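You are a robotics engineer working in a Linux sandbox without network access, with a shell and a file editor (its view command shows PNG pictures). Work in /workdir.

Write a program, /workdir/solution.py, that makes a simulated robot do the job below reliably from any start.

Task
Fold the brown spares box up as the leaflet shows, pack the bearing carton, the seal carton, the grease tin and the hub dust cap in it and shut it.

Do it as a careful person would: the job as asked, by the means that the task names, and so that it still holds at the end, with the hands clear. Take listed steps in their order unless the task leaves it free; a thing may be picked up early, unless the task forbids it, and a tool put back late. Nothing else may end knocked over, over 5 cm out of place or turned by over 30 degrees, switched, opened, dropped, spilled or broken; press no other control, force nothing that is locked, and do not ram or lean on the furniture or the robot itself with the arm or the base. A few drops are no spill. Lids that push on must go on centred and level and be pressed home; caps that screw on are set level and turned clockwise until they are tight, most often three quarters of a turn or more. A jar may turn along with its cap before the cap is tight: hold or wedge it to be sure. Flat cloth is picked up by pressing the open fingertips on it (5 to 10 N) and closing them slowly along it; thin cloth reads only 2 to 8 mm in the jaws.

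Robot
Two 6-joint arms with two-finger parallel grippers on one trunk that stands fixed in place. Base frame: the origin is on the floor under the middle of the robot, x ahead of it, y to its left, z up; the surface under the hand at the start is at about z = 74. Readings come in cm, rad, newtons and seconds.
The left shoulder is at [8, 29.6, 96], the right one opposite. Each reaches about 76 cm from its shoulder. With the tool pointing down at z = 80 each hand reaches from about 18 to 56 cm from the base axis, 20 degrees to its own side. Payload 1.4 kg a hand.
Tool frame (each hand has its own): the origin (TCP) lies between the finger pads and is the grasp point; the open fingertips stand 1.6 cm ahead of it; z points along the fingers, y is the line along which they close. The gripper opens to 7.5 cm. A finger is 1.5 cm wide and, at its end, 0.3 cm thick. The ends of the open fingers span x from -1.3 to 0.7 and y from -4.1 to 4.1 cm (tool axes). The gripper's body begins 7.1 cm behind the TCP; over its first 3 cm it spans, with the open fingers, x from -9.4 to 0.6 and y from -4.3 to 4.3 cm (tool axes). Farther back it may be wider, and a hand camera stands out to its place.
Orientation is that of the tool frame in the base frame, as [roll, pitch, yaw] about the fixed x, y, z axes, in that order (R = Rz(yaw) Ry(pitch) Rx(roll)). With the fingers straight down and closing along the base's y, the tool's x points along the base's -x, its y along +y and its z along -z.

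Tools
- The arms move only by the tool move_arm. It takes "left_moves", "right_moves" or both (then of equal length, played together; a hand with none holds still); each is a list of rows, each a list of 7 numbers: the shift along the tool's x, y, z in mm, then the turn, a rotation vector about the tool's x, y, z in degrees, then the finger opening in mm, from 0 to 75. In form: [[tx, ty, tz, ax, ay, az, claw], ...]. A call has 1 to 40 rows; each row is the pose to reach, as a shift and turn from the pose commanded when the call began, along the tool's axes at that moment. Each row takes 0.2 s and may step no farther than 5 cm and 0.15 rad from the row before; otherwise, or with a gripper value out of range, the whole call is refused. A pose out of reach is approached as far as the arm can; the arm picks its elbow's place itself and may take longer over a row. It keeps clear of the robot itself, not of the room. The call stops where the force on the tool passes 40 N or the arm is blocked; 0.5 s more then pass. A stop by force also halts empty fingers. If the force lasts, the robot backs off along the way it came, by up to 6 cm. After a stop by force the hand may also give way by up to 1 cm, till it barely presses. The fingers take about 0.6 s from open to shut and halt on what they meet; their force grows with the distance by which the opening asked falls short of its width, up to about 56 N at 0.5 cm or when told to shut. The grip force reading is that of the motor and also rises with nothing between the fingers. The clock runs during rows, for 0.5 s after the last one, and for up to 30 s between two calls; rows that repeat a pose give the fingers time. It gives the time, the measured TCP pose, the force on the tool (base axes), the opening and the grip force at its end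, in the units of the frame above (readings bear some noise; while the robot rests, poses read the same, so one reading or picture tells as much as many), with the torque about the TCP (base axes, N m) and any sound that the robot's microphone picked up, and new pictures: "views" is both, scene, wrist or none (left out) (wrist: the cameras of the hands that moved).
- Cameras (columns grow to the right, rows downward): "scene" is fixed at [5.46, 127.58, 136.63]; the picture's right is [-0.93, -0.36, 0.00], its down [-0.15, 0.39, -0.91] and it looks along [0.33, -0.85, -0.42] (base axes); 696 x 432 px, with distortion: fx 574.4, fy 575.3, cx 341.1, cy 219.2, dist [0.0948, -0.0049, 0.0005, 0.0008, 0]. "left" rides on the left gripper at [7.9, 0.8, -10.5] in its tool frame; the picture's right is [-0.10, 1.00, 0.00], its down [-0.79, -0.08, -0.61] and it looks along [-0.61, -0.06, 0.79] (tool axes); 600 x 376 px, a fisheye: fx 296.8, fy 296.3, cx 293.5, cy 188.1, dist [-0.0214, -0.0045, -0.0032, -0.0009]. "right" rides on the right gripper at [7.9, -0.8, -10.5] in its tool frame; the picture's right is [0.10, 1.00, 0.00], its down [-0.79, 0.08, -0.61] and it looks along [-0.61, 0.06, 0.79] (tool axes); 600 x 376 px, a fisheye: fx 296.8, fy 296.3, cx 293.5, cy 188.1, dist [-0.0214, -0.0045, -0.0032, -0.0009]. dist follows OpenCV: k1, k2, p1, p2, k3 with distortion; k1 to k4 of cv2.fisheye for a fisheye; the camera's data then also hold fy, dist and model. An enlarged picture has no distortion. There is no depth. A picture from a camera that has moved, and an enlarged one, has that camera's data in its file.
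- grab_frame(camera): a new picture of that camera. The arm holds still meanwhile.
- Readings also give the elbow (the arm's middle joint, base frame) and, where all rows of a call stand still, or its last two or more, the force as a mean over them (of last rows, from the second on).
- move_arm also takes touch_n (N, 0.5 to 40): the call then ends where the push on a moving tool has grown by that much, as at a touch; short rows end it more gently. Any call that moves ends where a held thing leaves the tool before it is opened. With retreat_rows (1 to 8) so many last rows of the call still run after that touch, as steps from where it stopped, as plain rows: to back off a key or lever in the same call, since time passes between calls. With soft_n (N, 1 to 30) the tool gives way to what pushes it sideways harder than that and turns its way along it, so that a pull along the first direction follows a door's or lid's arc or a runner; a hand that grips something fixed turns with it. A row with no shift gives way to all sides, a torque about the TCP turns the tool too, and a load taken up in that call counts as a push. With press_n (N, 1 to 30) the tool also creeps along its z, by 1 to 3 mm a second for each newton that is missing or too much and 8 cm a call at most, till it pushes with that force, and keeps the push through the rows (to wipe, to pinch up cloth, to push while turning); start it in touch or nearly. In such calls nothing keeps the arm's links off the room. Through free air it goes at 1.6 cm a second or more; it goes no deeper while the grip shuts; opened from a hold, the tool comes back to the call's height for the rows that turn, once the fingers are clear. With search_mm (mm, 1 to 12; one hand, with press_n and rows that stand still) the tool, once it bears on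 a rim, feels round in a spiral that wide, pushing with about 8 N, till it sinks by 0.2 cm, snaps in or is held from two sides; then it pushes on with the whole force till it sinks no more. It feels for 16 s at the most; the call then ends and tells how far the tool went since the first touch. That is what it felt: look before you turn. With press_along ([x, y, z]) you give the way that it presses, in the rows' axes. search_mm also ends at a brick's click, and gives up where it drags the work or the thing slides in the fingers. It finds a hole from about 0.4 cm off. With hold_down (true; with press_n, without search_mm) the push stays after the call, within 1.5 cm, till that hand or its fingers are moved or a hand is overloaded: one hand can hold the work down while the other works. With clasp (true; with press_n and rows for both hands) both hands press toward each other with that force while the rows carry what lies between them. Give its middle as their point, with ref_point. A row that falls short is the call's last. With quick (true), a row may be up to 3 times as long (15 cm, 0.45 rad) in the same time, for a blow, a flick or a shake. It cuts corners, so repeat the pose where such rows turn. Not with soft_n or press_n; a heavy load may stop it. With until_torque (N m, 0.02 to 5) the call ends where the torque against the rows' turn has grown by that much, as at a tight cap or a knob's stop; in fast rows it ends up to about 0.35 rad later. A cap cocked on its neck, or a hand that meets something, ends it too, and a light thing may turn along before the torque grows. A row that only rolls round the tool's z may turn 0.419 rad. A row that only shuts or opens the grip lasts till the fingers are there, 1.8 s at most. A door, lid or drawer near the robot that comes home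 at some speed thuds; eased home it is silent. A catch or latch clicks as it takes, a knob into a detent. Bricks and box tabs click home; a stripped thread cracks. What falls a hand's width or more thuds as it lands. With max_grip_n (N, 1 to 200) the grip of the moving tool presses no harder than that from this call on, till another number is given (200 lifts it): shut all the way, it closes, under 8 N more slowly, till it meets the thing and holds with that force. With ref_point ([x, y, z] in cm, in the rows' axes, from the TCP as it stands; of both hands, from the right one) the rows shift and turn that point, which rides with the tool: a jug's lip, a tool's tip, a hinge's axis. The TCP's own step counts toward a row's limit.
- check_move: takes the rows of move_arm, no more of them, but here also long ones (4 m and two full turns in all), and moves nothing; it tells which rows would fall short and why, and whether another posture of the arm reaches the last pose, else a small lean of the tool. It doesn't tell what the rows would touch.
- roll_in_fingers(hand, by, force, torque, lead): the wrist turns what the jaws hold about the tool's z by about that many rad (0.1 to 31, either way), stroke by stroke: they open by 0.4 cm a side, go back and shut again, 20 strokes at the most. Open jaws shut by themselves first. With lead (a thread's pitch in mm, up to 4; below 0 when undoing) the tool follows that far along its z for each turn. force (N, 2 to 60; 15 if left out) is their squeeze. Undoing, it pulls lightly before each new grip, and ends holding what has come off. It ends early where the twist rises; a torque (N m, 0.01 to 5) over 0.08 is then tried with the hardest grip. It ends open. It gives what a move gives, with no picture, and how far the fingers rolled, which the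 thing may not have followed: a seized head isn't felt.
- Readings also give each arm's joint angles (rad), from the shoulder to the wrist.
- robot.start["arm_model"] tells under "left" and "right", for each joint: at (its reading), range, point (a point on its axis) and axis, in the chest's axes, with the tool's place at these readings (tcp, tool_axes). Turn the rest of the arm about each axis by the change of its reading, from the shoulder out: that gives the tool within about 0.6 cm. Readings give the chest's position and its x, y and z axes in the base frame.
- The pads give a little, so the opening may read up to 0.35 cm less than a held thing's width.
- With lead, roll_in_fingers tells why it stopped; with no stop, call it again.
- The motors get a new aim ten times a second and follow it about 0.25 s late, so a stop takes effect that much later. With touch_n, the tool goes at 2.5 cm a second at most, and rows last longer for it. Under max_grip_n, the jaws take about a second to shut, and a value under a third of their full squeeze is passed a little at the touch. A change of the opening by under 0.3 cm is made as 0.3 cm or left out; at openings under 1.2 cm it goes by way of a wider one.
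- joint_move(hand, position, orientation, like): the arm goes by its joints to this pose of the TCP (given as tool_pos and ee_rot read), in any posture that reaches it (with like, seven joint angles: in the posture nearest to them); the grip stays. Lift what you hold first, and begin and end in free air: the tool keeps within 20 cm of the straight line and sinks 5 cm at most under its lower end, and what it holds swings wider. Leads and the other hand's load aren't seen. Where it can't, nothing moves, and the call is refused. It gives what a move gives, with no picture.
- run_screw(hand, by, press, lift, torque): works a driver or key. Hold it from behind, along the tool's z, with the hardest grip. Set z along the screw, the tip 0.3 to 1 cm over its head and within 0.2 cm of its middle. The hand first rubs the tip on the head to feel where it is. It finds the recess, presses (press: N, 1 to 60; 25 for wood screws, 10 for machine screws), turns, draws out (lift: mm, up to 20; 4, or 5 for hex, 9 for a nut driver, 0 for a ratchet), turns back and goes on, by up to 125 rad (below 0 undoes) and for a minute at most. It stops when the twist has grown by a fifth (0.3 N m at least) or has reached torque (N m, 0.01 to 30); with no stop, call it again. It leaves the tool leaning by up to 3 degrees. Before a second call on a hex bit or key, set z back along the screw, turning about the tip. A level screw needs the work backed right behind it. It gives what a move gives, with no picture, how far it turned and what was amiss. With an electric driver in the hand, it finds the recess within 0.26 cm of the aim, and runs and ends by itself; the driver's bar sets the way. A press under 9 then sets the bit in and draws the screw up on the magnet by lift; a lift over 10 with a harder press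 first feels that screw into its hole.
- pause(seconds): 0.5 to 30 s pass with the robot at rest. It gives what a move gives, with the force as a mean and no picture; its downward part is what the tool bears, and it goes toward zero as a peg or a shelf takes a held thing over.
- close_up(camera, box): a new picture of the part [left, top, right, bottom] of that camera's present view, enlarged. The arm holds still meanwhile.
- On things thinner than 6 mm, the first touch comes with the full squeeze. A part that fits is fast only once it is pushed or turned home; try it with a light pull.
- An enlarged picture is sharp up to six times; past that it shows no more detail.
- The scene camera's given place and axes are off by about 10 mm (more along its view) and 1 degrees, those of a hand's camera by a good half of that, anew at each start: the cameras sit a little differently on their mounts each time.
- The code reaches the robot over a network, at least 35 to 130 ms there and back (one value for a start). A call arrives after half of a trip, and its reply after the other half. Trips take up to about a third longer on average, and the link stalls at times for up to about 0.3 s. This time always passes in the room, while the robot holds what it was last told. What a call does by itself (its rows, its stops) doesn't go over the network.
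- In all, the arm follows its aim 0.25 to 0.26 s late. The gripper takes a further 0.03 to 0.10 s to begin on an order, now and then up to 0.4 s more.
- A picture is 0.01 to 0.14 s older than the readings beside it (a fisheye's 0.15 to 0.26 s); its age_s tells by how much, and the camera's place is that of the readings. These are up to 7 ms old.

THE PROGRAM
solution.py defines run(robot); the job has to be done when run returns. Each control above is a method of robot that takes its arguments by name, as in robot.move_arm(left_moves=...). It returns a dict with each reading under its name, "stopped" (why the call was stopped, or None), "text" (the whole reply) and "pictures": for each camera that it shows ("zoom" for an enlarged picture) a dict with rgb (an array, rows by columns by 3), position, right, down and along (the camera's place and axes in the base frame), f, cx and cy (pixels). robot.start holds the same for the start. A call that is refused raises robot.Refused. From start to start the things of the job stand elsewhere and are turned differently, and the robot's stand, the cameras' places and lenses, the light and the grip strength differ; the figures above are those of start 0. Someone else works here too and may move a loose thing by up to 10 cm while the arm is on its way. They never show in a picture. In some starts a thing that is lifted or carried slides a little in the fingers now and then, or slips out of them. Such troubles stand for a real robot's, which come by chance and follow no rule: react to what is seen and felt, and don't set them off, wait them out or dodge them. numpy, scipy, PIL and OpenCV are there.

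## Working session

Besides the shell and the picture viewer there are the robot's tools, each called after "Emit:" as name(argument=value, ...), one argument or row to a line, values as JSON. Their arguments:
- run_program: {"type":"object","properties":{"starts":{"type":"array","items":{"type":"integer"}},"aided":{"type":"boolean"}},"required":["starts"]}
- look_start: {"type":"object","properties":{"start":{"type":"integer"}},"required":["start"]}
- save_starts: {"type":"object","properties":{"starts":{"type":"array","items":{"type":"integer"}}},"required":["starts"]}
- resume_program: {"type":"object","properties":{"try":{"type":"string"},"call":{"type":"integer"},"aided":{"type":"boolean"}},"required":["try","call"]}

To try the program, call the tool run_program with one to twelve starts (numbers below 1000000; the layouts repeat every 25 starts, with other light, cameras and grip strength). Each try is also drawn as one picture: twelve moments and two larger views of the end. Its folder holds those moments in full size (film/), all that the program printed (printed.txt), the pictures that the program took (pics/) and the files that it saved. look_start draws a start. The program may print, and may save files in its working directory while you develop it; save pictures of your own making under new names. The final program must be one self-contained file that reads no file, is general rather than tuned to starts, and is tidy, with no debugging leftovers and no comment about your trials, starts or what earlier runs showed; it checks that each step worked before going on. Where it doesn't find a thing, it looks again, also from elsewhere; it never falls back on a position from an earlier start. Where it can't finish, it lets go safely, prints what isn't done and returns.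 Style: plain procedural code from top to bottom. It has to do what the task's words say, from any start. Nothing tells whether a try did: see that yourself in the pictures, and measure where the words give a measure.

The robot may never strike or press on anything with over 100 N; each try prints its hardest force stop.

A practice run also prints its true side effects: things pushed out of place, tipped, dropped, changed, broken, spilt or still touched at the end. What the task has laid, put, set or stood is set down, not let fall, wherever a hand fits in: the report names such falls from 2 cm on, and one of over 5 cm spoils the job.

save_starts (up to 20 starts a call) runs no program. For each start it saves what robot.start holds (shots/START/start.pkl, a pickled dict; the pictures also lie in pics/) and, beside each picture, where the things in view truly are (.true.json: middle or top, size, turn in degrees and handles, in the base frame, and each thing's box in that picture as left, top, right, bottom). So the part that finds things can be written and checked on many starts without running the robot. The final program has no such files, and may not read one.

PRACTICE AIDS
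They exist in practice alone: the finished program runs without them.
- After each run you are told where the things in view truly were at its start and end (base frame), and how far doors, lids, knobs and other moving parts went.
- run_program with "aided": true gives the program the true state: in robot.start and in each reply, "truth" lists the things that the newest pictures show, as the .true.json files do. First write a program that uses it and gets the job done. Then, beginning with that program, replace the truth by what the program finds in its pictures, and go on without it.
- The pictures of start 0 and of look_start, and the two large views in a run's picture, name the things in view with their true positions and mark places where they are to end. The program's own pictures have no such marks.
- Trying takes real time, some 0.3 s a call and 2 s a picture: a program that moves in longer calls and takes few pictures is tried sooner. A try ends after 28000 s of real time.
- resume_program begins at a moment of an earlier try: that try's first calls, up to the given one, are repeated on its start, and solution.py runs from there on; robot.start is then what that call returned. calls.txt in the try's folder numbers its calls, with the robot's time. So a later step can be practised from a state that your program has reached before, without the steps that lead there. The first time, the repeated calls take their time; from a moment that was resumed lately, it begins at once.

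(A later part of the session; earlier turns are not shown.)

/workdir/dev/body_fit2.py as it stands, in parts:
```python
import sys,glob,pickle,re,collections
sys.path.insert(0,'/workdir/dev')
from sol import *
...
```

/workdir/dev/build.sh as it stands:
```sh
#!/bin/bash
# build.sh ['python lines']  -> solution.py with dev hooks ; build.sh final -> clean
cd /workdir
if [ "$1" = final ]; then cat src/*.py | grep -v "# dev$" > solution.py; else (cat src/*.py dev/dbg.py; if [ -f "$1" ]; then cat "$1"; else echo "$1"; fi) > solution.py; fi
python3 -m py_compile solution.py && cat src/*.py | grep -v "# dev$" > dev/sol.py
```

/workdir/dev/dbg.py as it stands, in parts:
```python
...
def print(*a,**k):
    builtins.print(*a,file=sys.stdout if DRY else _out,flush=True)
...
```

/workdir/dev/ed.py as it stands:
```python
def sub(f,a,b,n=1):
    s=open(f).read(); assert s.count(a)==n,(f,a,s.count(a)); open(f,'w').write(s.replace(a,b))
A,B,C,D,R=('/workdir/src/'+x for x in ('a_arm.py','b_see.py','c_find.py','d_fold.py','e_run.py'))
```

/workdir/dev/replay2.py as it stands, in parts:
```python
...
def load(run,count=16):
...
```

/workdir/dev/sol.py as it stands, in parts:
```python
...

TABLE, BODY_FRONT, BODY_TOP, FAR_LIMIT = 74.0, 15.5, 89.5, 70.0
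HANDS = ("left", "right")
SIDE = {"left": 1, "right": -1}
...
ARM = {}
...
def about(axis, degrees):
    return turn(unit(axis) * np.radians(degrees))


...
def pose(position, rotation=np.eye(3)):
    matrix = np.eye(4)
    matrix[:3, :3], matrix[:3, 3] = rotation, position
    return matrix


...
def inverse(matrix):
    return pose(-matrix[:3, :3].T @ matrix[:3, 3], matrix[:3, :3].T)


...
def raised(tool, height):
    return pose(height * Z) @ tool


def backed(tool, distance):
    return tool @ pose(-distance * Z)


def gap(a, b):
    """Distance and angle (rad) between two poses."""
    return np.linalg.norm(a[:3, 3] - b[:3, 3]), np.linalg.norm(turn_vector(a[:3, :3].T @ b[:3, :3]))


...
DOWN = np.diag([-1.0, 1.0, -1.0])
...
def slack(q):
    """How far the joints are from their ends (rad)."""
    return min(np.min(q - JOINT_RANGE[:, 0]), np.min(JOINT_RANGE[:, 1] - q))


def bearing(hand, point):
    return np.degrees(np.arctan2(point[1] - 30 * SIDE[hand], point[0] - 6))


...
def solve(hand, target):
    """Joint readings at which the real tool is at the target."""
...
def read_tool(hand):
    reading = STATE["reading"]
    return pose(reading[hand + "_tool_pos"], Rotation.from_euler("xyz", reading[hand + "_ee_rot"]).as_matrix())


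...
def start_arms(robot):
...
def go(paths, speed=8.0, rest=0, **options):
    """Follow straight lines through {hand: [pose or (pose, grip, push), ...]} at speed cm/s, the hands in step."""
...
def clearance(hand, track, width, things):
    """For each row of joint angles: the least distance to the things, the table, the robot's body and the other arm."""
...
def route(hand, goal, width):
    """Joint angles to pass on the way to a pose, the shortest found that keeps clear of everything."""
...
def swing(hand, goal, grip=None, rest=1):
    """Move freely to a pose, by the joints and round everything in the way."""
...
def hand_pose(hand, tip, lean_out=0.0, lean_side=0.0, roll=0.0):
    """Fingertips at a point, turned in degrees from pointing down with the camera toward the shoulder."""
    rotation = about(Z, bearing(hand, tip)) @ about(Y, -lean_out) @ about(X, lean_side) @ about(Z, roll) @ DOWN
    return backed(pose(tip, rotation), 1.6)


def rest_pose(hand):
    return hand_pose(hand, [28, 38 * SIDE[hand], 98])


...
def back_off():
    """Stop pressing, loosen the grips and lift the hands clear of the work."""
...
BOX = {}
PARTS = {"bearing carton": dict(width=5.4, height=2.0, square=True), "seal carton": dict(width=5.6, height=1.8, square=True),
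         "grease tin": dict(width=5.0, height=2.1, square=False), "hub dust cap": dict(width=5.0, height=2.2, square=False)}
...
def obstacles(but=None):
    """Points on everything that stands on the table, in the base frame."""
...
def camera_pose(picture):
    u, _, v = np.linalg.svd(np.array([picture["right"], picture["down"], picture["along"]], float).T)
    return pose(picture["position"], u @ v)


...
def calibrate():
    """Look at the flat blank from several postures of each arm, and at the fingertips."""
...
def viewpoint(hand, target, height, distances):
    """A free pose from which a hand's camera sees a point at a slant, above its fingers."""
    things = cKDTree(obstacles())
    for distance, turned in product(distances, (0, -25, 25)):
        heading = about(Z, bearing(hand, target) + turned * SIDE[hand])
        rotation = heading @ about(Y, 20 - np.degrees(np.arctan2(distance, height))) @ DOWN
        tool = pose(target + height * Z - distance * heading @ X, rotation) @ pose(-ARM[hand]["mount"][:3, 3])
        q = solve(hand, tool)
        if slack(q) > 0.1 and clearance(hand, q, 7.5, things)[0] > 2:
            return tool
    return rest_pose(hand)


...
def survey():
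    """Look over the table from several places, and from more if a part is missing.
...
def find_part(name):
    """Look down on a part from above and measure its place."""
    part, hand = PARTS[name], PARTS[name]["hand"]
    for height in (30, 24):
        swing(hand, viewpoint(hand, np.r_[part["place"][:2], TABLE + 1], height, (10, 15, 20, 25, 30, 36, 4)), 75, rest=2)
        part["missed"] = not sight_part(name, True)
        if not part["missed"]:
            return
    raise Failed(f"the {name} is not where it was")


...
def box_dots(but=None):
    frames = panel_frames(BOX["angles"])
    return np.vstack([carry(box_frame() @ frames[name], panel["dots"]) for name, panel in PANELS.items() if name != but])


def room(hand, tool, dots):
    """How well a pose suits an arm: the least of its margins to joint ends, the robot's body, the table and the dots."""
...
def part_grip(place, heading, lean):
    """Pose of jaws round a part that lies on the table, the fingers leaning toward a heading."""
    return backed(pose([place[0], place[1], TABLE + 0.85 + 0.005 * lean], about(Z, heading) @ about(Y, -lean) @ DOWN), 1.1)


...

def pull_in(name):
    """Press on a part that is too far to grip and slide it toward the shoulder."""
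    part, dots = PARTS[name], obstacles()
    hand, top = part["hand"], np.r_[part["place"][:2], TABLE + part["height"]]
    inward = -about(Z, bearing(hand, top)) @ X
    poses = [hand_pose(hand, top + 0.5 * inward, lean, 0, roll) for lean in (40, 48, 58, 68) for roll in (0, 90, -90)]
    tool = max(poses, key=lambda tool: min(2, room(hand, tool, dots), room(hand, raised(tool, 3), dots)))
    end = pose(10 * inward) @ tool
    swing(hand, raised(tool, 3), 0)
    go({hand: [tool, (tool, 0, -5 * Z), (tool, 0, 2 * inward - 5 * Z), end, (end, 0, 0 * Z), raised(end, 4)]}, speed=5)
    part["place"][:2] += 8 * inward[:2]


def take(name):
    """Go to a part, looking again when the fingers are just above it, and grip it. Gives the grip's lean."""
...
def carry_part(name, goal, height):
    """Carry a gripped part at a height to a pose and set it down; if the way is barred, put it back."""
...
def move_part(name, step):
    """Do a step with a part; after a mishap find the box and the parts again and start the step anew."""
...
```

```bash
cd /workdir && python3 - <<'E'
import sys; sys.path.insert(0,'/workdir/dev')
from ed import *
sub(R,'''def pull_in(name):
    """Press on a part that is too far to grip and slide it toward the shoulder."""
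    part, dots = PARTS[name], obstacles()
    hand, top = part["hand"], np.r_[part["place"][:2], TABLE + part["height"]]
    inward = -about(Z, bearing(hand, top)) @ X
    poses = [hand_pose(hand, top + 0.5 * inward, lean, 0, roll) for lean in (40, 48, 58, 68) for roll in (0, 90, -90)]
    tool = max(poses, key=lambda tool: min(2, room(hand, tool, dots), room(hand, raised(tool, 3), dots)))
    end = pose(10 * inward) @ tool
    swing(hand, raised(tool, 3), 0)
    go({hand: [tool, (tool, 0, -5 * Z), (tool, 0, 2 * inward - 5 * Z), end, (end, 0, 0 * Z), raised(end, 4)]}, speed=5)
    part["place"][:2] += 8 * inward[:2]
''','''def drag(name, poses, way, length):
    """Press the fingertips on a part, in the roomiest of some poses, and slide it along a way."""
    hand, dots = PARTS[name]["hand"], obstacles()
    shift = pose((length + 2) * way)
    tool = max(poses, key=lambda tool: min(2, *(room(hand, near, dots) for near in (tool, raised(tool, 3), shift @ tool))))
    end = shift @ tool
    print("  drag", name, np.round(way, 2), round(length, 1), np.round(tool[:3, 2], 2), np.round(tool[:3, 0], 2), [round(room(hand, near, dots), 1) for near in (tool, raised(tool, 3), end)])  # dev
    swing(hand, raised(tool, 3), 0)
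    go({hand: [tool, (tool, 0, -5 * Z), (tool, 0, 2 * way - 5 * Z), end, (end, 0, 0 * Z), raised(end, 4)]}, speed=5)
    PARTS[name]["place"][:2] += length * way[:2]


def pull_in(name):
    """Slide a part that is too far to grip toward the shoulder."""
    hand, top = PARTS[name]["hand"], top_of(name)
    way = -about(Z, bearing(hand, top)) @ X
    drag(name, [hand_pose(hand, top + 0.5 * way, lean, 0, roll) for lean in (40, 48, 58, 68) for roll in (0, 90, -90)], way, 8)


def pull_out(name):
    """Slide a part that is too near to the robot's body away from it, past the other things."""
    top, others = top_of(name), cKDTree(obstacles(name)[:, :2])
    ways = [about(Z, heading) @ X for heading in (0, 20, -20, 40, -40)]
    way = max(ways, key=lambda way: min(5, others.query(top[:2] + way[:2] * (NEAR_LIMIT + 2 - top[0]) / way[0])[0]))
    poses = [backed(pose(top - 0.3 * way, about(Y, tilt) @ about(Z, heading) @ DOWN), 1.6)
             for tilt in (20, 30, 40) for heading in (90, -90, 60, -60, 120, -120, 0)]
    drag(name, poses, way, (NEAR_LIMIT + 2 - top[0]) / way[0])
''')
sub(R,'''            pull_in(name)
            continue
''','''            pull_in(name)
            continue
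        if margin < 1 and part["place"][0] < NEAR_LIMIT:
            pull_out(name)
            continue
''')
sub(R,'''def drag(name, poses''','''def top_of(name):
    return np.r_[PARTS[name]["place"][:2], TABLE + PARTS[name]["height"]]


def drag(name, poses''')
sub(A,'TABLE, BODY_FRONT, BODY_TOP, FAR_LIMIT = 74.0, 15.5, 89.5, 70.0','TABLE, BODY_FRONT, BODY_TOP, NEAR_LIMIT, FAR_LIMIT = 74.0, 15.5, 89.5, 26.0, 70.0')
sub(C,'''        tool = pose(target + height * Z - distance * heading @ X, rotation) @ pose(-ARM[hand]["mount"][:3, 3])
        q = solve(hand, tool)
        if slack(q) > 0.1 and clearance(hand, q, 7.5, things)[0] > 2:
''','''        sight = height * Z - distance * heading @ X
        tool = pose(target + sight, rotation) @ pose(-ARM[hand]["mount"][:3, 3])
        q, past_body = solve(hand, tool), target[0] + sight[0] * (BODY_TOP - target[2]) / height > BODY_FRONT + 2
        if past_body and slack(q) > 0.1 and clearance(hand, q, 7.5, things)[0] > 2:
''')
sub(C,'(10, 15, 20, 25, 30, 36, 4))','(10, 15, 20, 25, 30, 36, 4, -2, -7))')
E
dev/build.sh '' 
cat > /tmp/m.py <<'E'
import sys,pickle
sys.path.insert(0,'/workdir/dev')
import sol
from sol import *
import types
st=pickle.load(open('/workdir/shots/2/start.pkl','rb'))
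start_arms(types.SimpleNamespace(start=st))
for h in HANDS:
    ARM[h]["mount"] = inverse(read_tool(h)) @ camera_pose(st["pictures"][h]); ARM[h]['aim']=rest_pose(h); ARM[h]['q']=solve(h,rest_pose(h))
def drag(name,poses,way,length):
    hand, dots = PARTS[name]["hand"], obstacles()
    shift = pose((length + 2) * way)
    f=lambda tool: min(2, *(room(hand, near, dots) for near in (tool, raised(tool, 3), shift @ tool)))
    i=max(range(len(poses)),key=lambda i:f(poses[i]))
    try: route(hand,raised(poses[i],3),0); ok=''
    except Failed as e: ok='X'
    row.append(f'{f(poses[i]):4.1f} t{(20,30,40)[i//7]} h{(90,-90,60,-60,120,-120,0)[i%7]:4d}{ok}')
sol.drag=drag
name='seal carton'
for x in (16,17,18,20,22,24,25.9):
    row=[]
    for y in (-12,-5,5,18,30,42,54,62):
        PARTS[name].update(place=np.array([x,y,10],float),hand='left')
        pull_out(name)
        v=viewpoint('left',np.r_[x,y,75.],30,(10, 15, 20, 25, 30, 36, 4, -2, -7))
        row.append('rest' if gap(v,rest_pose('left'))[0]<0.01 else f"e{(v@ARM['left']['mount'])[0,3]:3.0f}")
        row.append('|')
    print(x,*row)
E
python3 /tmp/m.py
```

```text
16 -3.6 t20 h  60X e 20 | -1.1 t30 h  60 e 19 |  0.6 t40 h  60 rest |  0.6 t40 h  60 rest |  0.6 t40 h  60 rest |  0.6 t40 h  60 rest |  0.6 t40 h -60 rest | -1.1 t30 h -60 e 19 |
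17 -3.1 t20 h  60X e 20 | -0.1 t30 h  60 e 18 |  1.6 t40 h  60 rest |  1.6 t40 h  60 e 19 |  1.6 t40 h  60 e 19 |  1.6 t40 h  60 e 19 |  1.6 t40 h -60 rest | -0.1 t30 h -60 e 18 |
18 -2.5 t20 h  60X e 20 |  0.9 t30 h  60 e 19 |  2.0 t40 h  60 e 18 |  2.0 t40 h  60 e 20 |  2.0 t40 h  60 e 20 |  2.0 t40 h  60 e 19 |  2.0 t40 h -60 e 18 |  0.9 t30 h -60 e 19 |
20 -1.5 t20 h  60 e 15 |  2.0 t30 h  60 e 16 |  2.0 t30 h -90 e 15 |  2.0 t30 h  90 e 16 |  2.0 t30 h  90 e 16 |  2.0 t30 h  90 e 16 |  2.0 t30 h  90 e 15 |  2.0 t30 h -60 e 16 |
22 -0.5 t20 h  60 e 17 |  2.0 t20 h -90 e 18 |  2.0 t20 h -90 e 17 |  2.0 t20 h  90 e 14 |  2.0 t20 h  90 e 13 |  2.0 t20 h  90 e 14 |  2.0 t20 h  90 e 16 |  2.0 t20 h  90 e 18 |
24  0.5 t20 h  60 e 18 |  2.0 t20 h -90 e 19 |  2.0 t20 h -90 e 18 |  2.0 t20 h  90 e 16 |  2.0 t20 h  90 e 14 |  2.0 t20 h  90 e 16 |  2.0 t20 h  90 e 18 |  2.0 t20 h  90 e 19 |
25.9  1.3 t20 h  60 e 19 |  2.0 t20 h -90 e 21 |  2.0 t20 h -90 e 20 |  2.0 t20 h  90 e 17 |  2.0 t20 h  90 e 16 |  2.0 t20 h  90 e 17 |  2.0 t20 h  90 e 20 |  2.0 t20 h  90 e 21 |
```

```bash
cd /workdir && cat > dev/p3.py <<'E'
def fold_box():
    calibrate(); survey()
    rnd=np.random.default_rng(int(abs(BOX['place'][0])*1000))
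    for name in sorted(PARTS, key=lambda name: -abs(PARTS[name]["place"][1])): move_part(name, park)
    for name,part in PARTS.items():
        hand=part['hand']; home=part['place'].copy()
        try:
            others=cKDTree(obstacles(name)[:,:2])
            ys=[y for y in SIDE[hand]*np.arange(4,43,2) if others.query((29,y))[0]>3.5 and others.query((22,y))[0]>3.5]
            y=rnd.choice(ys); x=rnd.uniform(17.5,23)
            lean=take(name)
            hd=max((bearing(hand,(29,y))+a for a in (60,-60,80,-80,30,-30)),key=lambda hd:room(hand,part_grip((29,y),hd,lean),box_dots()))
            carry_part(name,part_grip((29,y),hd,lean),3.5)
            find_part(name); top=top_of(name)
            poses = [backed(pose(top, about(Y, tilt) @ about(Z, heading) @ DOWN), 1.6) for tilt in (20, 30, 40) for heading in (90, -90, 60, -60, 120, -120, 0)]
            print('==== TEST',name,'to',round(x,1),y)
            drag(name,poses,-X,top[0]-x)
        except Failed as e:
            print('test setup failed',e); back_off()
        survey()
        print('   true now',TRUE[name]['centre'],'seen',part['place'].round(1))
        def back(name):
            lean=take(name); print('   true at grip',TRUE[name]['centre'])
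            carry_part(name,part_grip(home,bearing(hand,home),lean),3.5)
        move_part(name,back)
    raise KeyboardInterrupt
E
dev/build.sh dev/p3.py; dev/dry 2 60 dev/p3.py | head -70
```

```text
box [ 50.1  14.8 164. ] 1
  bearing carton [ 67.   43.6 107. ]
  seal carton [29.4 16.1  5. ]
  grease tin [ 62.4 -21.3 -30. ]
  hub dust cap [ 25.6 -19.5 105. ]
[2] park bearing carton
  grip bearing carton 3.0 4 40
  park bearing carton 3.6 [49 46]
[14] park grease tin
  grip grease tin 3.0 0 30
  park grease tin 3.5 [ 50 -42]
[27] park hub dust cap
  grip hub dust cap 2.8 60 12
  park hub dust cap 3.5 [ 35 -42]
[39] park seal carton
  grip seal carton 3.0 -54 12
  park seal carton 3.4 [37 44]
  grip bearing carton 3.0 0 12
==== TEST bearing carton to 22.6 36
  drag bearing carton [-1. -0. -0.] 6.4 [-0.5   0.   -0.87] [-0. -1.  0.] [np.float64(10.7), np.float64(8.4), np.float64(3.0)]
Not done: folding the box, packing the parts, shutting the box, because 'bearing carton'.
calls 69 t 157 cpu 14
```

Emit:
run_program(
  starts=[2,20,1,15],
  aided=true,
)

```text
start 2: the program ran to its end; ended at 836 s after 435 calls; force stops 0; side effects: none; picture: runs/079_start2/film.png
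truly, at the start (base frame, cm): brown spares box middle [50.1, 14.8, 74.1], turned 164.0 degrees; bearing carton middle [67.0, 43.6, 75.0], turned 107.0 degrees; brown spares box inside top [50.1, 14.6, 74.3], turned 164.0 degrees; seal carton middle [29.4, 16.1, 74.9], turned 5.0 degrees; grease tin middle [62.4, -21.3, 75.1], turned -30.0 degrees; hub dust cap middle [25.6, -19.5, 75.1], turned 105.0 degrees; brown spares box right side middle [39.3, 17.9, 74.1], turned to 0.0 degrees (shut 90.0, open 0.0); brown spares box right lid wing middle [33.7, -4.9, 74.1], turned to 0.0 degrees (shut 90.0, open 0.0); brown spares box right front ear middle [42.6, 29.2, 74.1], turned to -0.0 degrees (shut 90.0, open 0.0); brown spares box right back ear middle [36.0, 6.6, 74.1], turned to 0.0 degrees (shut 90.0, open 0.0); brown spares box lid middle [43.7, -7.4, 74.1], turned to 0.0 degrees (shut 90.0, open 0.0); brown spares box front wall middle [53.4, 26.1, 74.1], turned to -0.0 degrees (shut 90.0, open 0.0); brown spares box lid flap middle [40.7, -17.8, 74.1], turned to 0.0 degrees (shut 90.0, open 0.0); brown spares box back wall middle [46.8, 3.4, 74.1], turned to -0.0 degrees (shut 90.0, open 0.0); brown spares box wall top middle [54.3, 29.0, 74.1], turned to -0.0 degrees (shut 90.0, open 0.0); brown spares box inner wall middle [55.1, 31.8, 74.1], turned to -0.0 degrees (shut 90.0, open 0.0)
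truly, at the end (base frame, cm): brown spares box middle [50.1, 14.8, 74.1], turned 164.0 degrees; bearing carton middle [16.3, 7.6, 75.0], turned 15.0 degrees; brown spares box inside top [50.1, 14.6, 74.3], turned 164.0 degrees; seal carton middle [35.4, 44.5, 74.9], turned 117.0 degrees; grease tin middle [51.1, -40.7, 75.1], turned -32.0 degrees; hub dust cap middle [36.3, -40.5, 75.1], turned -1.0 degrees; brown spares box right front ear middle [42.6, 29.2, 74.1], turned to -0.0 degrees (shut 90.0, open 0.0); brown spares box right side middle [39.3, 17.9, 74.1], turned to 0.0 degrees (shut 90.0, open 0.0); brown spares box lid flap middle [40.7, -17.8, 74.1], turned to 0.0 degrees (shut 90.0, open 0.0); brown spares box wall top middle [54.3, 29.0, 74.1], turned to -0.0 degrees (shut 90.0, open 0.0); brown spares box inner wall middle [55.1, 31.8, 74.1], turned to -0.0 degrees (shut 90.0, open 0.0); brown spares box front wall middle [53.4, 26.1, 74.1], turned to -0.0 degrees (shut 90.0, open 0.0); brown spares box right back ear middle [36.0, 6.6, 74.1], turned to 0.0 degrees (shut 90.0, open 0.0); brown spares box right lid wing middle [33.7, -4.9, 74.1], turned to 0.0 degrees (shut 90.0, open 0.0); brown spares box lid middle [43.7, -7.4, 74.1], turned to 0.0 degrees (shut 90.0, open 0.0)
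truly, parts that move: brown spares box right side turns from 90 (shut) to 0 (open) degrees: 0 at the start, 0 to 0 on the way, 0 at the end; brown spares box right lid wing turns from 90 (shut) to 0 (open) degrees: 0 at the start, 0 to 0 on the way, 0 at the end; brown spares box right front ear turns from 90 (shut) to 0 (open) degrees: -0 at the start, -0 to -0 on the way, -0 at the end; brown spares box right back ear turns from 90 (shut) to 0 (open) degrees: 0 at the start, 0 to 0 on the way, 0 at the end; brown spares box lid turns from 90 (shut) to 0 (open) degrees: 0 at the start, 0 to 0 on the way, 0 at the end; brown spares box front wall turns from 90 (shut) to 0 (open) degrees: -0 at the start, -0 to -0 on the way, -0 at the end; brown spares box lid flap turns from 90 (shut) to 0 (open) degrees: 0 at the start, 0 to 0 on the way, 0 at the end; brown spares box back wall turns from 90 (shut) to 0 (open) degrees: -0 at the start, -0 to -0 on the way, -0 at the end

start 20: the program ran to its end; ended at 900 s after 398 calls; force stops 1, the hardest at 40 N; side effects: none; picture: runs/079_start20/film.png
truly, at the start (base frame, cm): brown spares box middle [50.2, 10.2, 74.1], turned -169.0 degrees; bearing carton middle [26.2, 35.9, 75.0], turned -70.0 degrees; brown spares box inside top [50.2, 10.0, 74.3], turned -169.0 degrees; seal carton middle [55.9, 52.3, 74.9], turned -156.0 degrees; grease tin middle [24.4, -17.2, 75.1], turned 16.0 degrees; hub dust cap middle [46.5, -36.7, 75.1], turned -132.0 degrees; brown spares box right back ear middle [41.3, -3.5, 74.1], turned to 0.0 degrees (shut 90.0, open 0.0); brown spares box right front ear middle [36.8, 19.6, 74.1], turned to -0.0 degrees (shut 90.0, open 0.0); brown spares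 box right lid wing middle [44.5, -14.8, 74.1], turned to 0.0 degrees (shut 90.0, open 0.0); brown spares box right side middle [39.0, 8.0, 74.1], turned to 0.0 degrees (shut 90.0, open 0.0); brown spares box inner wall middle [46.8, 27.6, 74.1], turned to -0.0 degrees (shut 90.0, open 0.0); brown spares box wall top middle [47.4, 24.7, 74.1], turned to -0.0 degrees (shut 90.0, open 0.0); brown spares box front wall middle [47.9, 21.8, 74.1], turned to -0.0 degrees (shut 90.0, open 0.0); brown spares box back wall middle [52.4, -1.4, 74.1], turned to -0.0 degrees (shut 90.0, open 0.0); brown spares box lid middle [54.5, -12.5, 74.1], turned to 0.0 degrees (shut 90.0, open 0.0); brown spares box lid flap middle [56.6, -23.2, 74.1], turned to 0.0 degrees (shut 90.0, open 0.0)
truly, at the end (base frame, cm): brown spares box middle [50.2, 10.2, 74.2], turned -169.0 degrees; bearing carton middle [34.2, 45.4, 75.0], turned -60.0 degrees; brown spares box inside top [50.2, 10.0, 74.3], turned -169.0 degrees; seal carton middle [20.8, 27.6, 74.9], turned 95.0 degrees; grease tin middle [32.0, -44.3, 75.1], turned -72.0 degrees; hub dust cap middle [43.1, -42.6, 75.1], turned -141.0 degrees; brown spares box right front ear middle [36.9, 19.6, 74.2], turned to 0.0 degrees (shut 90.0, open 0.0); brown spares box inner wall middle [46.9, 27.6, 74.1], turned to 0.0 degrees (shut 90.0, open 0.0); brown spares box wall top middle [47.4, 24.7, 74.1], turned to 0.0 degrees (shut 90.0, open 0.0); brown spares box front wall middle [48.0, 21.8, 74.1], turned to 0.0 degrees (shut 90.0, open 0.0); brown spares box right lid wing middle [44.5, -14.8, 74.1], turned to 0.0 degrees (shut 90.0, open 0.0); brown spares box right side middle [39.1, 8.0, 74.2], turned to -0.0 degrees (shut 90.0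, open 0.0); brown spares box lid flap middle [56.6, -23.2, 74.1], turned to -0.0 degrees (shut 90.0, open 0.0); brown spares box left front ear middle [59.1, 23.8, 74.1], turned to 0.0 degrees (shut 90.0, open 0.0); brown spares box lid middle [54.6, -12.6, 74.1], turned to 0.0 degrees (shut 90.0, open 0.0)
truly, parts that move: brown spares box right back ear turns from 90 (shut) to 0 (open) degrees: 0 at the start, 0 to 0 on the way, -0 at the end; brown spares box right front ear turns from 90 (shut) to 0 (open) degrees: -0 at the start, -0 to -0 on the way, 0 at the end; brown spares box right lid wing turns from 90 (shut) to 0 (open) degrees: 0 at the start, 0 to 0 on the way, 0 at the end; brown spares box right side turns from 90 (shut) to 0 (open) degrees: 0 at the start, 0 to 0 on the way, -0 at the end; brown spares box inner wall turns from 90 (shut) to 0 (open) degrees: -0 at the start, -0 to -0 on the way, 0 at the end; brown spares box wall top turns from 90 (shut) to 0 (open) degrees: -0 at the start, -0 to -0 on the way, 0 at the end; brown spares box front wall turns from 90 (shut) to 0 (open) degrees: -0 at the start, -0 to -0 on the way, 0 at the end; brown spares box back wall turns from 90 (shut) to 0 (open) degrees: -0 at the start, -0 to -0 on the way, -0 at the end

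start 1: the program ran to its end; ended at 677 s after 312 calls; force stops 0; side effects: none; picture: runs/079_start1/film.png
truly, at the start (base frame, cm): brown spares box middle [42.2, -10.9, 74.1], turned 27.0 degrees; bearing carton middle [32.6, 29.3, 75.0], turned 118.0 degrees; brown spares box inside top [42.1, -10.7, 74.3], turned 27.0 degrees; seal carton middle [55.0, 20.8, 74.9], turned -18.0 degrees; grease tin middle [31.3, -33.2, 75.1], turned 98.0 degrees; hub dust cap middle [66.8, -37.1, 75.1], turned -113.0 degrees; brown spares box left lid wing middle [22.5, 5.5, 74.1], turned to 0.0 degrees (shut 90.0, open 0.0); brown spares box left front ear middle [37.3, -26.4, 74.1], turned to -0.0 degrees (shut 90.0, open 0.0); brown spares box left side middle [32.1, -15.9, 74.1], turned to 0.0 degrees (shut 90.0, open 0.0); brown spares box lid middle [31.9, 9.8, 74.1], turned to 0.0 degrees (shut 90.0, open 0.0); brown spares box front wall middle [47.5, -21.5, 74.1], turned to -0.0 degrees (shut 90.0, open 0.0); brown spares box left back ear middle [26.8, -5.4, 74.1], turned to 0.0 degrees (shut 90.0, open 0.0); brown spares box wall top middle [48.8, -24.1, 74.1], turned to -0.0 degrees (shut 90.0, open 0.0); brown spares box back wall middle [36.9, -0.3, 74.1], turned to -0.0 degrees (shut 90.0, open 0.0); brown spares box inner wall middle [50.1, -26.8, 74.1], turned to -0.0 degrees (shut 90.0, open 0.0); brown spares box lid flap middle [27.0, 19.5, 74.1], turned to 0.0 degrees (shut 90.0, open 0.0)
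truly, at the end (base frame, cm): brown spares box middle [42.2, -10.9, 74.1], turned 27.0 degrees; bearing carton middle [20.1, 29.4, 75.0], turned 171.0 degrees; brown spares box inside top [42.1, -10.7, 74.3], turned 27.0 degrees; seal carton middle [48.9, 42.3, 74.9], turned 18.0 degrees; grease tin middle [37.2, -43.4, 75.1], turned 22.0 degrees; hub dust cap middle [52.3, -40.7, 75.1], turned -119.0 degrees; brown spares box left front ear middle [37.3, -26.4, 74.1], turned to -0.0 degrees (shut 90.0, open 0.0); brown spares box lid flap middle [27.0, 19.5, 74.1], turned to 0.0 degrees (shut 90.0, open 0.0); brown spares box left side middle [32.1, -15.9, 74.1], turned to 0.0 degrees (shut 90.0, open 0.0); brown spares box inner wall middle [50.1, -26.8, 74.1], turned to -0.0 degrees (shut 90.0, open 0.0); brown spares box wall top middle [48.8, -24.1, 74.1], turned to -0.0 degrees (shut 90.0, open 0.0); brown spares box front wall middle [47.5, -21.5, 74.1], turned to -0.0 degrees (shut 90.0, open 0.0); brown spares box right lid wing middle [40.9, 14.7, 74.1], turned to 0.0 degrees (shut 90.0, open 0.0); brown spares box lid middle [31.9, 9.8, 74.1], turned to 0.0 degrees (shut 90.0, open 0.0); brown spares box left back ear middle [26.8, -5.4, 74.1], turned to 0.0 degrees (shut 90.0, open 0.0); brown spares box left lid wing middle [22.5, 5.5, 74.1], turned to 0.0 degrees (shut 90.0, open 0.0)
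truly, parts that move: brown spares box left lid wing turns from 90 (shut) to 0 (open) degrees: 0 at the start, 0 to 0 on the way, 0 at the end; brown spares box left front ear turns from 90 (shut) to 0 (open) degrees: -0 at the start, -0 to -0 on the way, -0 at the end; brown spares box left side turns from 90 (shut) to 0 (open) degrees: 0 at the start, 0 to 0 on the way, 0 at the end; brown spares box lid turns from 90 (shut) to 0 (open) degrees: 0 at the start, 0 to 0 on the way, 0 at the end; brown spares box front wall turns from 90 (shut) to 0 (open) degrees: -0 at the start, -0 to -0 on the way, -0 at the end; brown spares box left back ear turns from 90 (shut) to 0 (open) degrees: 0 at the start, 0 to 0 on the way, 0 at the end; brown spares box wall top turns from 90 (shut) to 0 (open) degrees: -0 at the start, -0 to -0 on the way, -0 at the end; brown spares box back wall turns from 90 (shut) to 0 (open) degrees: -0 at the start, -0 to -0 on the way, -0 at the end

start 15: the program ran to its end; ended at 379 s after 182 calls; force stops 0; side effects: kit bearing on the floor; kit bearing was dropped, not set down; bearing carton was let fall 67 cm into its place; picture: runs/079_start15/film.png
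truly, at the start (base frame, cm): brown spares box middle [46.9, -5.4, 74.1], turned 152.0 degrees; bearing carton middle [28.8, 15.1, 75.0], turned -101.0 degrees; brown spares box inside top [46.8, -5.5, 74.3], turned 152.0 degrees; seal carton middle [65.2, 27.4, 74.9], turned 41.0 degrees; grease tin middle [56.9, -32.7, 75.1], turned -66.0 degrees; hub dust cap middle [56.3, -54.0, 75.1], turned 125.0 degrees; brown spares box right front ear middle [42.4, 10.3, 74.1], turned to -0.0 degrees (shut 90.0, open 0.0); brown spares box right side middle [36.9, -0.1, 74.1], turned to 0.0 degrees (shut 90.0, open 0.0); brown spares box lid flap middle [30.9, -35.4, 74.1], turned to 0.0 degrees (shut 90.0, open 0.0); brown spares box right back ear middle [31.4, -10.5, 74.1], turned to 0.0 degrees (shut 90.0, open 0.0); brown spares box front wall middle [52.4, 5.1, 74.1], turned to -0.0 degrees (shut 90.0, open 0.0); brown spares box wall top middle [53.8, 7.7, 74.1], turned to -0.0 degrees (shut 90.0, open 0.0); brown spares box inner wall middle [55.2, 10.3, 74.1], turned to -0.0 degrees (shut 90.0, open 0.0); brown spares box lid middle [36.0, -25.8, 74.1], turned to 0.0 degrees (shut 90.0, open 0.0); brown spares box back wall middle [41.3, -15.8, 74.1], turned to -0.0 degrees (shut 90.0, open 0.0); brown spares box right lid wing middle [26.8, -21.3, 74.1], turned to 0.0 degrees (shut 90.0, open 0.0)
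truly, at the end (base frame, cm): brown spares box middle [46.9, -5.4, 74.1], turned 152.0 degrees; bearing carton middle [5.5, 27.6, 1.0], turned 133.0 degrees; brown spares box inside top [46.8, -5.5, 74.3], turned 152.0 degrees; seal carton middle [51.1, 35.0, 74.9], turned 6.0 degrees; grease tin middle [34.1, -49.4, 75.1], turned -98.0 degrees; hub dust cap middle [46.8, -48.6, 75.1], turned 126.0 degrees; brown spares box lid flap middle [30.9, -35.4, 74.1], turned to 0.0 degrees (shut 90.0, open 0.0); brown spares box lid middle [36.0, -25.8, 74.1], turned to 0.0 degrees (shut 90.0, open 0.0); brown spares box right lid wing middle [26.8, -21.3, 74.1], turned to 0.0 degrees (shut 90.0, open 0.0); brown spares box left lid wing middle [44.9, -30.9, 74.1], turned to 0.0 degrees (shut 90.0, open 0.0); brown spares box back wall middle [41.3, -15.8, 74.1], turned to -0.0 degrees (shut 90.0, open 0.0); brown spares box right back ear middle [31.4, -10.5, 74.1], turned to 0.0 degrees (shut 90.0, open 0.0); brown spares box left back ear middle [51.3, -21.1, 74.1], turned to 0.0 degrees (shut 90.0, open 0.0); brown spares box right front ear middle [42.4, 10.3, 74.1], turned to -0.0 degrees (shut 90.0, open 0.0)
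truly, parts that move: brown spares box right front ear turns from 90 (shut) to 0 (open) degrees: -0 at the start, -0 to -0 on the way, -0 at the end; brown spares box right side turns from 90 (shut) to 0 (open) degrees: 0 at the start, 0 to 0 on the way, 0 at the end; brown spares box lid flap turns from 90 (shut) to 0 (open) degrees: 0 at the start, 0 to 0 on the way, 0 at the end; brown spares box right back ear turns from 90 (shut) to 0 (open) degrees: 0 at the start, 0 to 0 on the way, 0 at the end; brown spares box front wall turns from 90 (shut) to 0 (open) degrees: -0 at the start, -0 to -0 on the way, -0 at the end; brown spares box wall top turns from 90 (shut) to 0 (open) degrees: -0 at the start, -0 to -0 on the way, -0 at the end; brown spares box inner wall turns from 90 (shut) to 0 (open) degrees: -0 at the start, -0 to -0 on the way, -0 at the end; brown spares box lid turns from 90 (shut) to 0 (open) degrees: 0 at the start, 0 to 0 on the way, 0 at the end
```

```bash
cd /workdir && for s in 2 20 1 15; do echo "=== $s"; sed -n '/TEST/,$p' runs/079_start$s/out.txt | cut -c1-190 | head -48; done
```

```text
=== 2
==== TEST bearing carton to 17.8 8
  drag bearing carton [-1. -0. -0.] 10.7 [-0.64  0.   -0.77] [-0.38 -0.87  0.32] [np.float64(4.4), np.float64(2.6), np.float64(0.7)]
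cut short: time_s: 394.0
left_tool_pos: [15.99, 7.6, 77.81]
left_ee_rot: [2.5, -0.359, -1.998]
left_wrist_force: [5.3, -0.5, -1.0]
left_torque: [0.09, 0.02, -0.15]
left_opening: 0.0
left_finger_force: 14.8
left_joint angles: [0.684, 0.721, 0.0, 2.072, 0.944, 1.133, 1.571]
left_elbow: [21.01, 17.72, 115.79]
lef
test setup failed a move was cut short: out of reach
  survey bearing carton [17.6  7.2] 1.14 next 0.37
  survey seal carton [34.8 44.4] 1.67 next 0.33
  survey grease tin [ 52.  -39.2] 1.41 next 0.29
  survey hub dust cap [ 36.8 -39.2] 1.18 next 0.52
  survey err bearing carton [ 1.3 -0.8]
   true now [16.3, 7.6, 75.0] seen [17.6  7.2  0. ]
[209] back bearing carton
[211] bearing carton 23.5,9.2 err 7.2,1.2,-6 score -0.63 q 0.00
[213] bearing carton 23.8,8.0 err 7.5,-0.0,-6 score -0.63 q 0.00
Trying again: the bearing carton is not where it was.
[217] t445 back bearing carton: 49.8,15.7,165 err -0.2,-0.1,0.2 sh 0.97 
  survey bearing carton [17.6  7.6] 0.84 next 0.35
  survey seal carton [34.4 44.4] 1.65 next 0.33
  survey grease tin [ 51.6 -39.2] 1.40 next 0.28
  survey hub dust cap [ 36.8 -39.2] 1.17 next 0.50
  survey bearing carton [17.6  7.6] 0.84 next 0.35
  survey seal carton [34.8 44.4] 1.65 next 0.29
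  survey grease tin [ 51.6 -39.2] 1.41 next 0.30
  survey hub dust cap [ 36.8 -39.2] 1.20 next 0.27
  survey err bearing carton [ 1.3 -0.4]
[256] bearing carton 23.5,9.8 err 7.2,1.7,-6 score -0.63 q 0.00
[258] bearing carton 23.7,9.2 err 7.3,1.1,-6 score -0.63 q 0.00
Trying again: the bearing carton is not where it was.
[262] t525 back bearing carton: 49.8,15.6,165 err -0.2,-0.1,0.2 sh 0.97 
  survey bearing carton [17.6  7.2] 0.83 next 0.37
  survey seal carton [34.8 44.4] 1.67 next 0.33
  survey grease tin [ 51.6 -39.2] 1.40 next 0.29
  survey hub dust cap [ 36.8 -39.2] 1.17 next 0.50
  survey bearing carton [17.6  7.2] 0.83 next 0.36
  survey seal carton [34.8 44.4] 1.66 next 0.30
  survey grease tin [ 51.6 -39.2] 1.41 next 0.31
  survey hub dust cap [ 36.8 -39.2] 1.21 next 0.26
  survey err bearing carton [ 1.3 -0.8]
[301] bearing carton 23.8,8.8 err 7.5,0.7,-6 score -0.63 q 0.00
[303] bearing carton 23.8,8.5 err 7.5,0.4,-6 score -0.63 q 0.00
=== 20
==== TEST bearing carton to 21.8 20
  drag bearing carton [-1. -0. -0.] 6.8 [-0.5   0.   -0.87] [-0. -1.  0.] [np.float64(7.2), np.float64(7.2), np.float64(2.3)]
  survey bearing carton [20.4 20. ] 1.39 next 0.40
  survey seal carton [46.4 49.2] 1.65 next 0.40
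  survey grease tin [ 31.2 -43.6] 1.66 next 0.37
  survey hub dust cap [ 42.4 -41.6] 1.24 next 0.44
   true now [21.2, 20.3, 75.0] seen [20.4 20.   0. ]
[200] back bearing carton
[202] bearing carton 19.9,20.5 err 0.2,-0.0,2 score 1.46 q 1.00
  grip bearing carton -3.1 -43 12
  drag bearing carton [0.94 0.34 0.  ] 8.7 [-0.5   0.   -0.87] [-0. -1.  0.] [np.float64(2.0), np.float64(2.0), np.float64(9.6)]
[206] bearing carton 29.8,24.1 err -0.2,0.2,0 score 1.47 q 0.99
  grip bearing carton 3.0 -66 12
[209] bearing carton 29.9,23.7 err -0.0,-0.2,3 score 0.00 q 1.00
   true at grip [31.5, 23.6, 75.0]
[219] seal carton 46.7,49.7 err 0.3,-0.1,-1 score 1.48 q 0.98
  grip seal carton 3.0 -2 12
[222] seal carton 46.5,49.7 err 0.1,-0.1,0 score 0.00 q 0.94
[232] seal carton 28.7,28.1 err 0.1,-0.1,-1 score 1.49 q 0.99
==== TEST seal carton to 21.6 28
  drag seal carton [-1. -0. -0.] 7.0 [-0.5   0.   -0.87] [-0. -1.  0.] [np.float64(11.1), np.float64(10.6), np.float64(2.1)]
  survey bearing carton [32.4 45.6] 1.67 next 0.40
  survey seal carton [20.  27.2] 1.33 next 0.40
  survey grease tin [ 31.2 -43.6] 1.63 next 0.38
  survey hub dust cap [ 42.  -41.6] 1.26 next 0.39
   true now [20.8, 27.6, 74.9] seen [20.  27.2  0. ]
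[252] back seal carton
[254] seal carton 19.0,27.9 err -0.1,0.0,1 score 1.48 q 0.99
  grip seal carton -3.3 -74 12
  drag seal carton [1. 0. 0.] 9.0 [-0.64  0.   -0.77] [-0. -1.  0.] [np.float64(2.9), np.float64(2.9), np.float64(7.2)]
cut short: time_s: 578.9
left_tool_pos: [21.27, 27.91, 78.85]
left_ee_rot: [2.527, -0.012, -1.597]
left_wrist_force: [-0.1, -1.9, 1.7]
left_torque: [0.06, -0.09, -0.1]
left_opening: 0.0
left_finger_force: 9.9
left_joint angles: [-0.087, 0.508, 0.0, 2.262, 0.984, 1.628, 1.47]
left_elbow: [20.78, 31.3, 119.1]
le
Trying again: a move was cut short: out of reach.
[262] t594 back seal carton: 48.8,10.7,-168 err 0.1,-0.0,0.0 sh 0.98 
  survey bearing carton [32.4 45.6] 1.68 next 0.40
  survey seal carton [20.  27.2] 1.35 next 0.40
  survey grease tin [ 31.2 -43.6] 1.65 next 0.38
  survey hub dust cap [ 42.4 -41.6] 1.26 next 0.44
[283] seal carton 18.9,27.9 err -0.2,0.1,-1 score 1.48 q 0.99
  grip seal carton -3.3 -76 12
=== 1
==== TEST bearing carton to 22.2 30
  drag bearing carton [-1. -0. -0.] 6.5 [-0.5   0.   -0.87] [-0. -1.  0.] [np.float64(9.7), np.float64(7.3), np.float64(2.6)]
  survey bearing carton [21.6 28.8] 1.40 next 0.40
  survey seal carton [49.2 40.8] 1.61 next 0.40
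  survey grease tin [ 36.4 -43.2] 1.53 next 0.35
  survey hub dust cap [ 50.8 -40.8] 1.24 next 0.43
   true now [20.1, 29.4, 75.0] seen [21.6 28.8  0. ]
[166] back bearing carton
[168] bearing carton 20.4,29.3 err -0.6,-0.2,-1 score 1.20 q 1.00
  grip bearing carton -2.6 82 12
  drag bearing carton [1. 0. 0.] 7.6 [-0.5   0.   -0.87] [-0. -1.  0.] [np.float64(2.5), np.float64(2.5), np.float64(9.1)]
cut short: time_s: 357.4
left_tool_pos: [21.35, 29.29, 81.14]
left_ee_rot: [2.627, -0.044, -1.621]
left_wrist_force: [0.4, -0.8, 1.4]
left_torque: [0.01, -0.06, -0.11]
left_opening: 0.0
left_finger_force: 0.0
left_joint angles: [-0.162, 0.349, 0.0, 2.311, 0.993, 1.637, 1.363]
left_elbow: [16.9, 31.84, 120.79]

Trying again: a move was cut short: out of reach.
[176] t374 back bearing carton: 42.0,-11.3,25 err 0.0,0.0,-0.2 sh 0.98 
  survey bearing carton [21.6 28.8] 1.41 next 0.40
  survey seal carton [49.2 40.8] 1.62 next 0.40
  survey grease tin [ 36.4 -43.2] 1.52 next 0.35
  survey hub dust cap [ 50.8 -40.8] 1.25 next 0.43
[197] bearing carton 20.3,29.5 err -0.7,-0.1,-2 score 1.19 q 1.00
  grip bearing carton -2.6 80 12
  drag bearing carton [1. 0. 0.] 7.7 [-0.5   0.   -0.87] [-0. -1.  0.] [np.float64(2.4), np.float64(2.4), np.float64(9.1)]
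cut short: time_s: 423.4
left_tool_pos: [21.35, 29.52, 81.12]
left_ee_rot: [2.63, -0.043, -1.621]
left_wrist_force: [-0.6, -1.1, 2.7]
left_torque: [0.05, -0.07, -0.12]
left_opening: 0.0
left_finger_force: 45.6
left_joint angles: [-0.173, 0.347, 0.0, 2.313, 0.99, 1.642, 1.354]
left_elbow: [16.81, 31.88, 120.81]
Trying again: a move was cut short: out of reach.
[205] t440 back bearing carton: 42.0,-11.3,25 err 0.1,0.0,0.0 sh 0.98 
  survey bearing carton [21.6 28.8] 1.41 next 0.40
  survey seal carton [49.2 40.8] 1.60 next 0.40
  survey grease tin [ 36.4 -43.2] 1.53 next 0.35
  survey hub dust cap [ 50.8 -40.8] 1.24 next 0.43
[226] bearing carton 20.5,29.4 err -0.5,-0.2,1 score 1.19 q 1.00
  grip bearing carton -2.5 82 12
  drag bearing carton [1. 0. 0.] 7.5 [-0.5   0.   -0.87] [-0. -1.  0.] [np.float64(2.6), np.float64(2.6), np.float64(9.1)]
=== 15
==== TEST bearing carton to 18.5 30
  drag bearing carton [-1. -0. -0.] 10.1 [-0.64  0.   -0.77] [-0.38 -0.87  0.32] [np.float64(6.6), np.float64(4.7), np.float64(1.4)]
  ~ 142 heard: thud
cut short: time_s: 307.9
left_tool_pos: [17.34, 29.07, 79.45]
left_ee_rot: [2.533, -0.363, -1.99]
left_wrist_force: [-0.3, -1.0, -3.6]
left_torque: [0.01, -0.13, 0.06]
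left_opening: 0.0
left_finger_force: 6.7
left_joint angles: [-0.141, 0.569, 0.0, 2.297, 0.972, 1.628, 0.915]
left_elbow: [22.1, 32.32, 118.19]

test setup failed a move was cut short: out of reach
  survey bearing carton [ 34.4 -49.2] 0.40 next 0.39
  survey seal carton [50.  35.2] 1.55 next 0.40
  survey grease tin [ 34.8 -48.8] 1.63 next 0.39
  survey hub dust cap [ 47.2 -47.2] 1.29 next 0.37
  survey bearing carton [ 35.2 -48.4] 0.40 next 0.39
  survey seal carton [50.  35.2] 1.58 next 0.40
  survey grease tin [ 34.8 -48.4] 1.60 next 0.39
  survey hub dust cap [ 47.2 -47.2] 1.30 next 0.41
Not done: folding the box, packing the parts, shutting the box, because the bearing carton was not found.
    (182) end: box 46.9,-5.4,152  |
calls 182 t 378 cpu 30
```

```bash
cd /workdir && python3 - <<'E'
import sys,glob,pickle
sys.path.insert(0,'dev')
from sol import *
for s in (20,1,2,15):
    d=pickle.load(open(f'runs/079_start{s}/log.pkl','rb')); k=0
    for e in d['log']:
        t=e['r'].get('text','')
        if 'out of reach' in t or e['r'].get('stopped'):
            k+=1
            if k>3: break
            m=e['args'].get('left_moves') or e['args'].get('right_moves') or []
            print(s,e['n'],len(m),[l for l in t.splitlines() if 'reach' in l],e['r'].get('stopped'),'cmd',e['cmd']['left'][:3,3].round(1),'read',e['r']['left_tool_pos'],e['r']['left_opening'])
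E
```

```text
20 87 5 [] stopped in row 5 (left hand): the force on the tool passed its limit at 40 N (the readings are from after the stop); the commanded pose is now the measured one cmd [25.4 35.8 75.4] read [25.29, 36.16, 76.07] 7.49
20 255 23 ["left hand out of reach, approached as far as the arm can: row 19 (row 19: the arm would meet the robot's body; short by 0.6 cm and 0.052 rad)"] None cmd [20.  27.7 78.9] read [21.27, 27.91, 78.85] 0.0
20 284 23 ["left hand out of reach, approached as far as the arm can: row 19 (row 19: the arm would meet the robot's body; short by 0.8 cm and 0.07 rad)"] None cmd [20.  27.8 78.9] read [21.21, 27.96, 78.98] 0.0
1 169 22 ["left hand out of reach, approached as far as the arm can: row 18 (row 18: the arm would meet the robot's body; short by 1.3 cm and 0.122 rad)"] None cmd [19.5 28.8 80.8] read [21.35, 29.29, 81.14] 0.0
1 198 22 ["left hand out of reach, approached as far as the arm can: row 18 (row 18: the arm would meet the robot's body; short by 1.3 cm and 0.122 rad)"] None cmd [19.4 28.9 80.8] read [21.35, 29.52, 81.12] 0.0
1 227 22 ["left hand out of reach, approached as far as the arm can: row 18 (row 18: the arm would meet the robot's body; short by 1.2 cm and 0.105 rad)"] None cmd [19.6 28.8 80.8] read [21.27, 29.27, 81.18] 0.0
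2 97 12 [] stopped in row 5 (right hand): the held thing left the tool; the commanded pose is now the measured one cmd [ 28.5  37.5 100.3] read [28.52, 37.64, 99.68] 6.19
2 188 23 ["left hand out of reach, approached as far as the arm can: row 20 (row 20: the arm would meet the robot's body; short by 1.2 cm and 0.017 rad)"] None cmd [16.6  7.  82.1] read [15.99, 7.6, 77.81] 0.0
15 142 23 ["left hand out of reach, approached as far as the arm can: row 22 (row 22: the arm would meet the robot's body; short by 0.4 cm and 0.0 rad)"] None cmd [18.  29.4 81.3] read [17.34, 29.07, 79.45] 0.0
```

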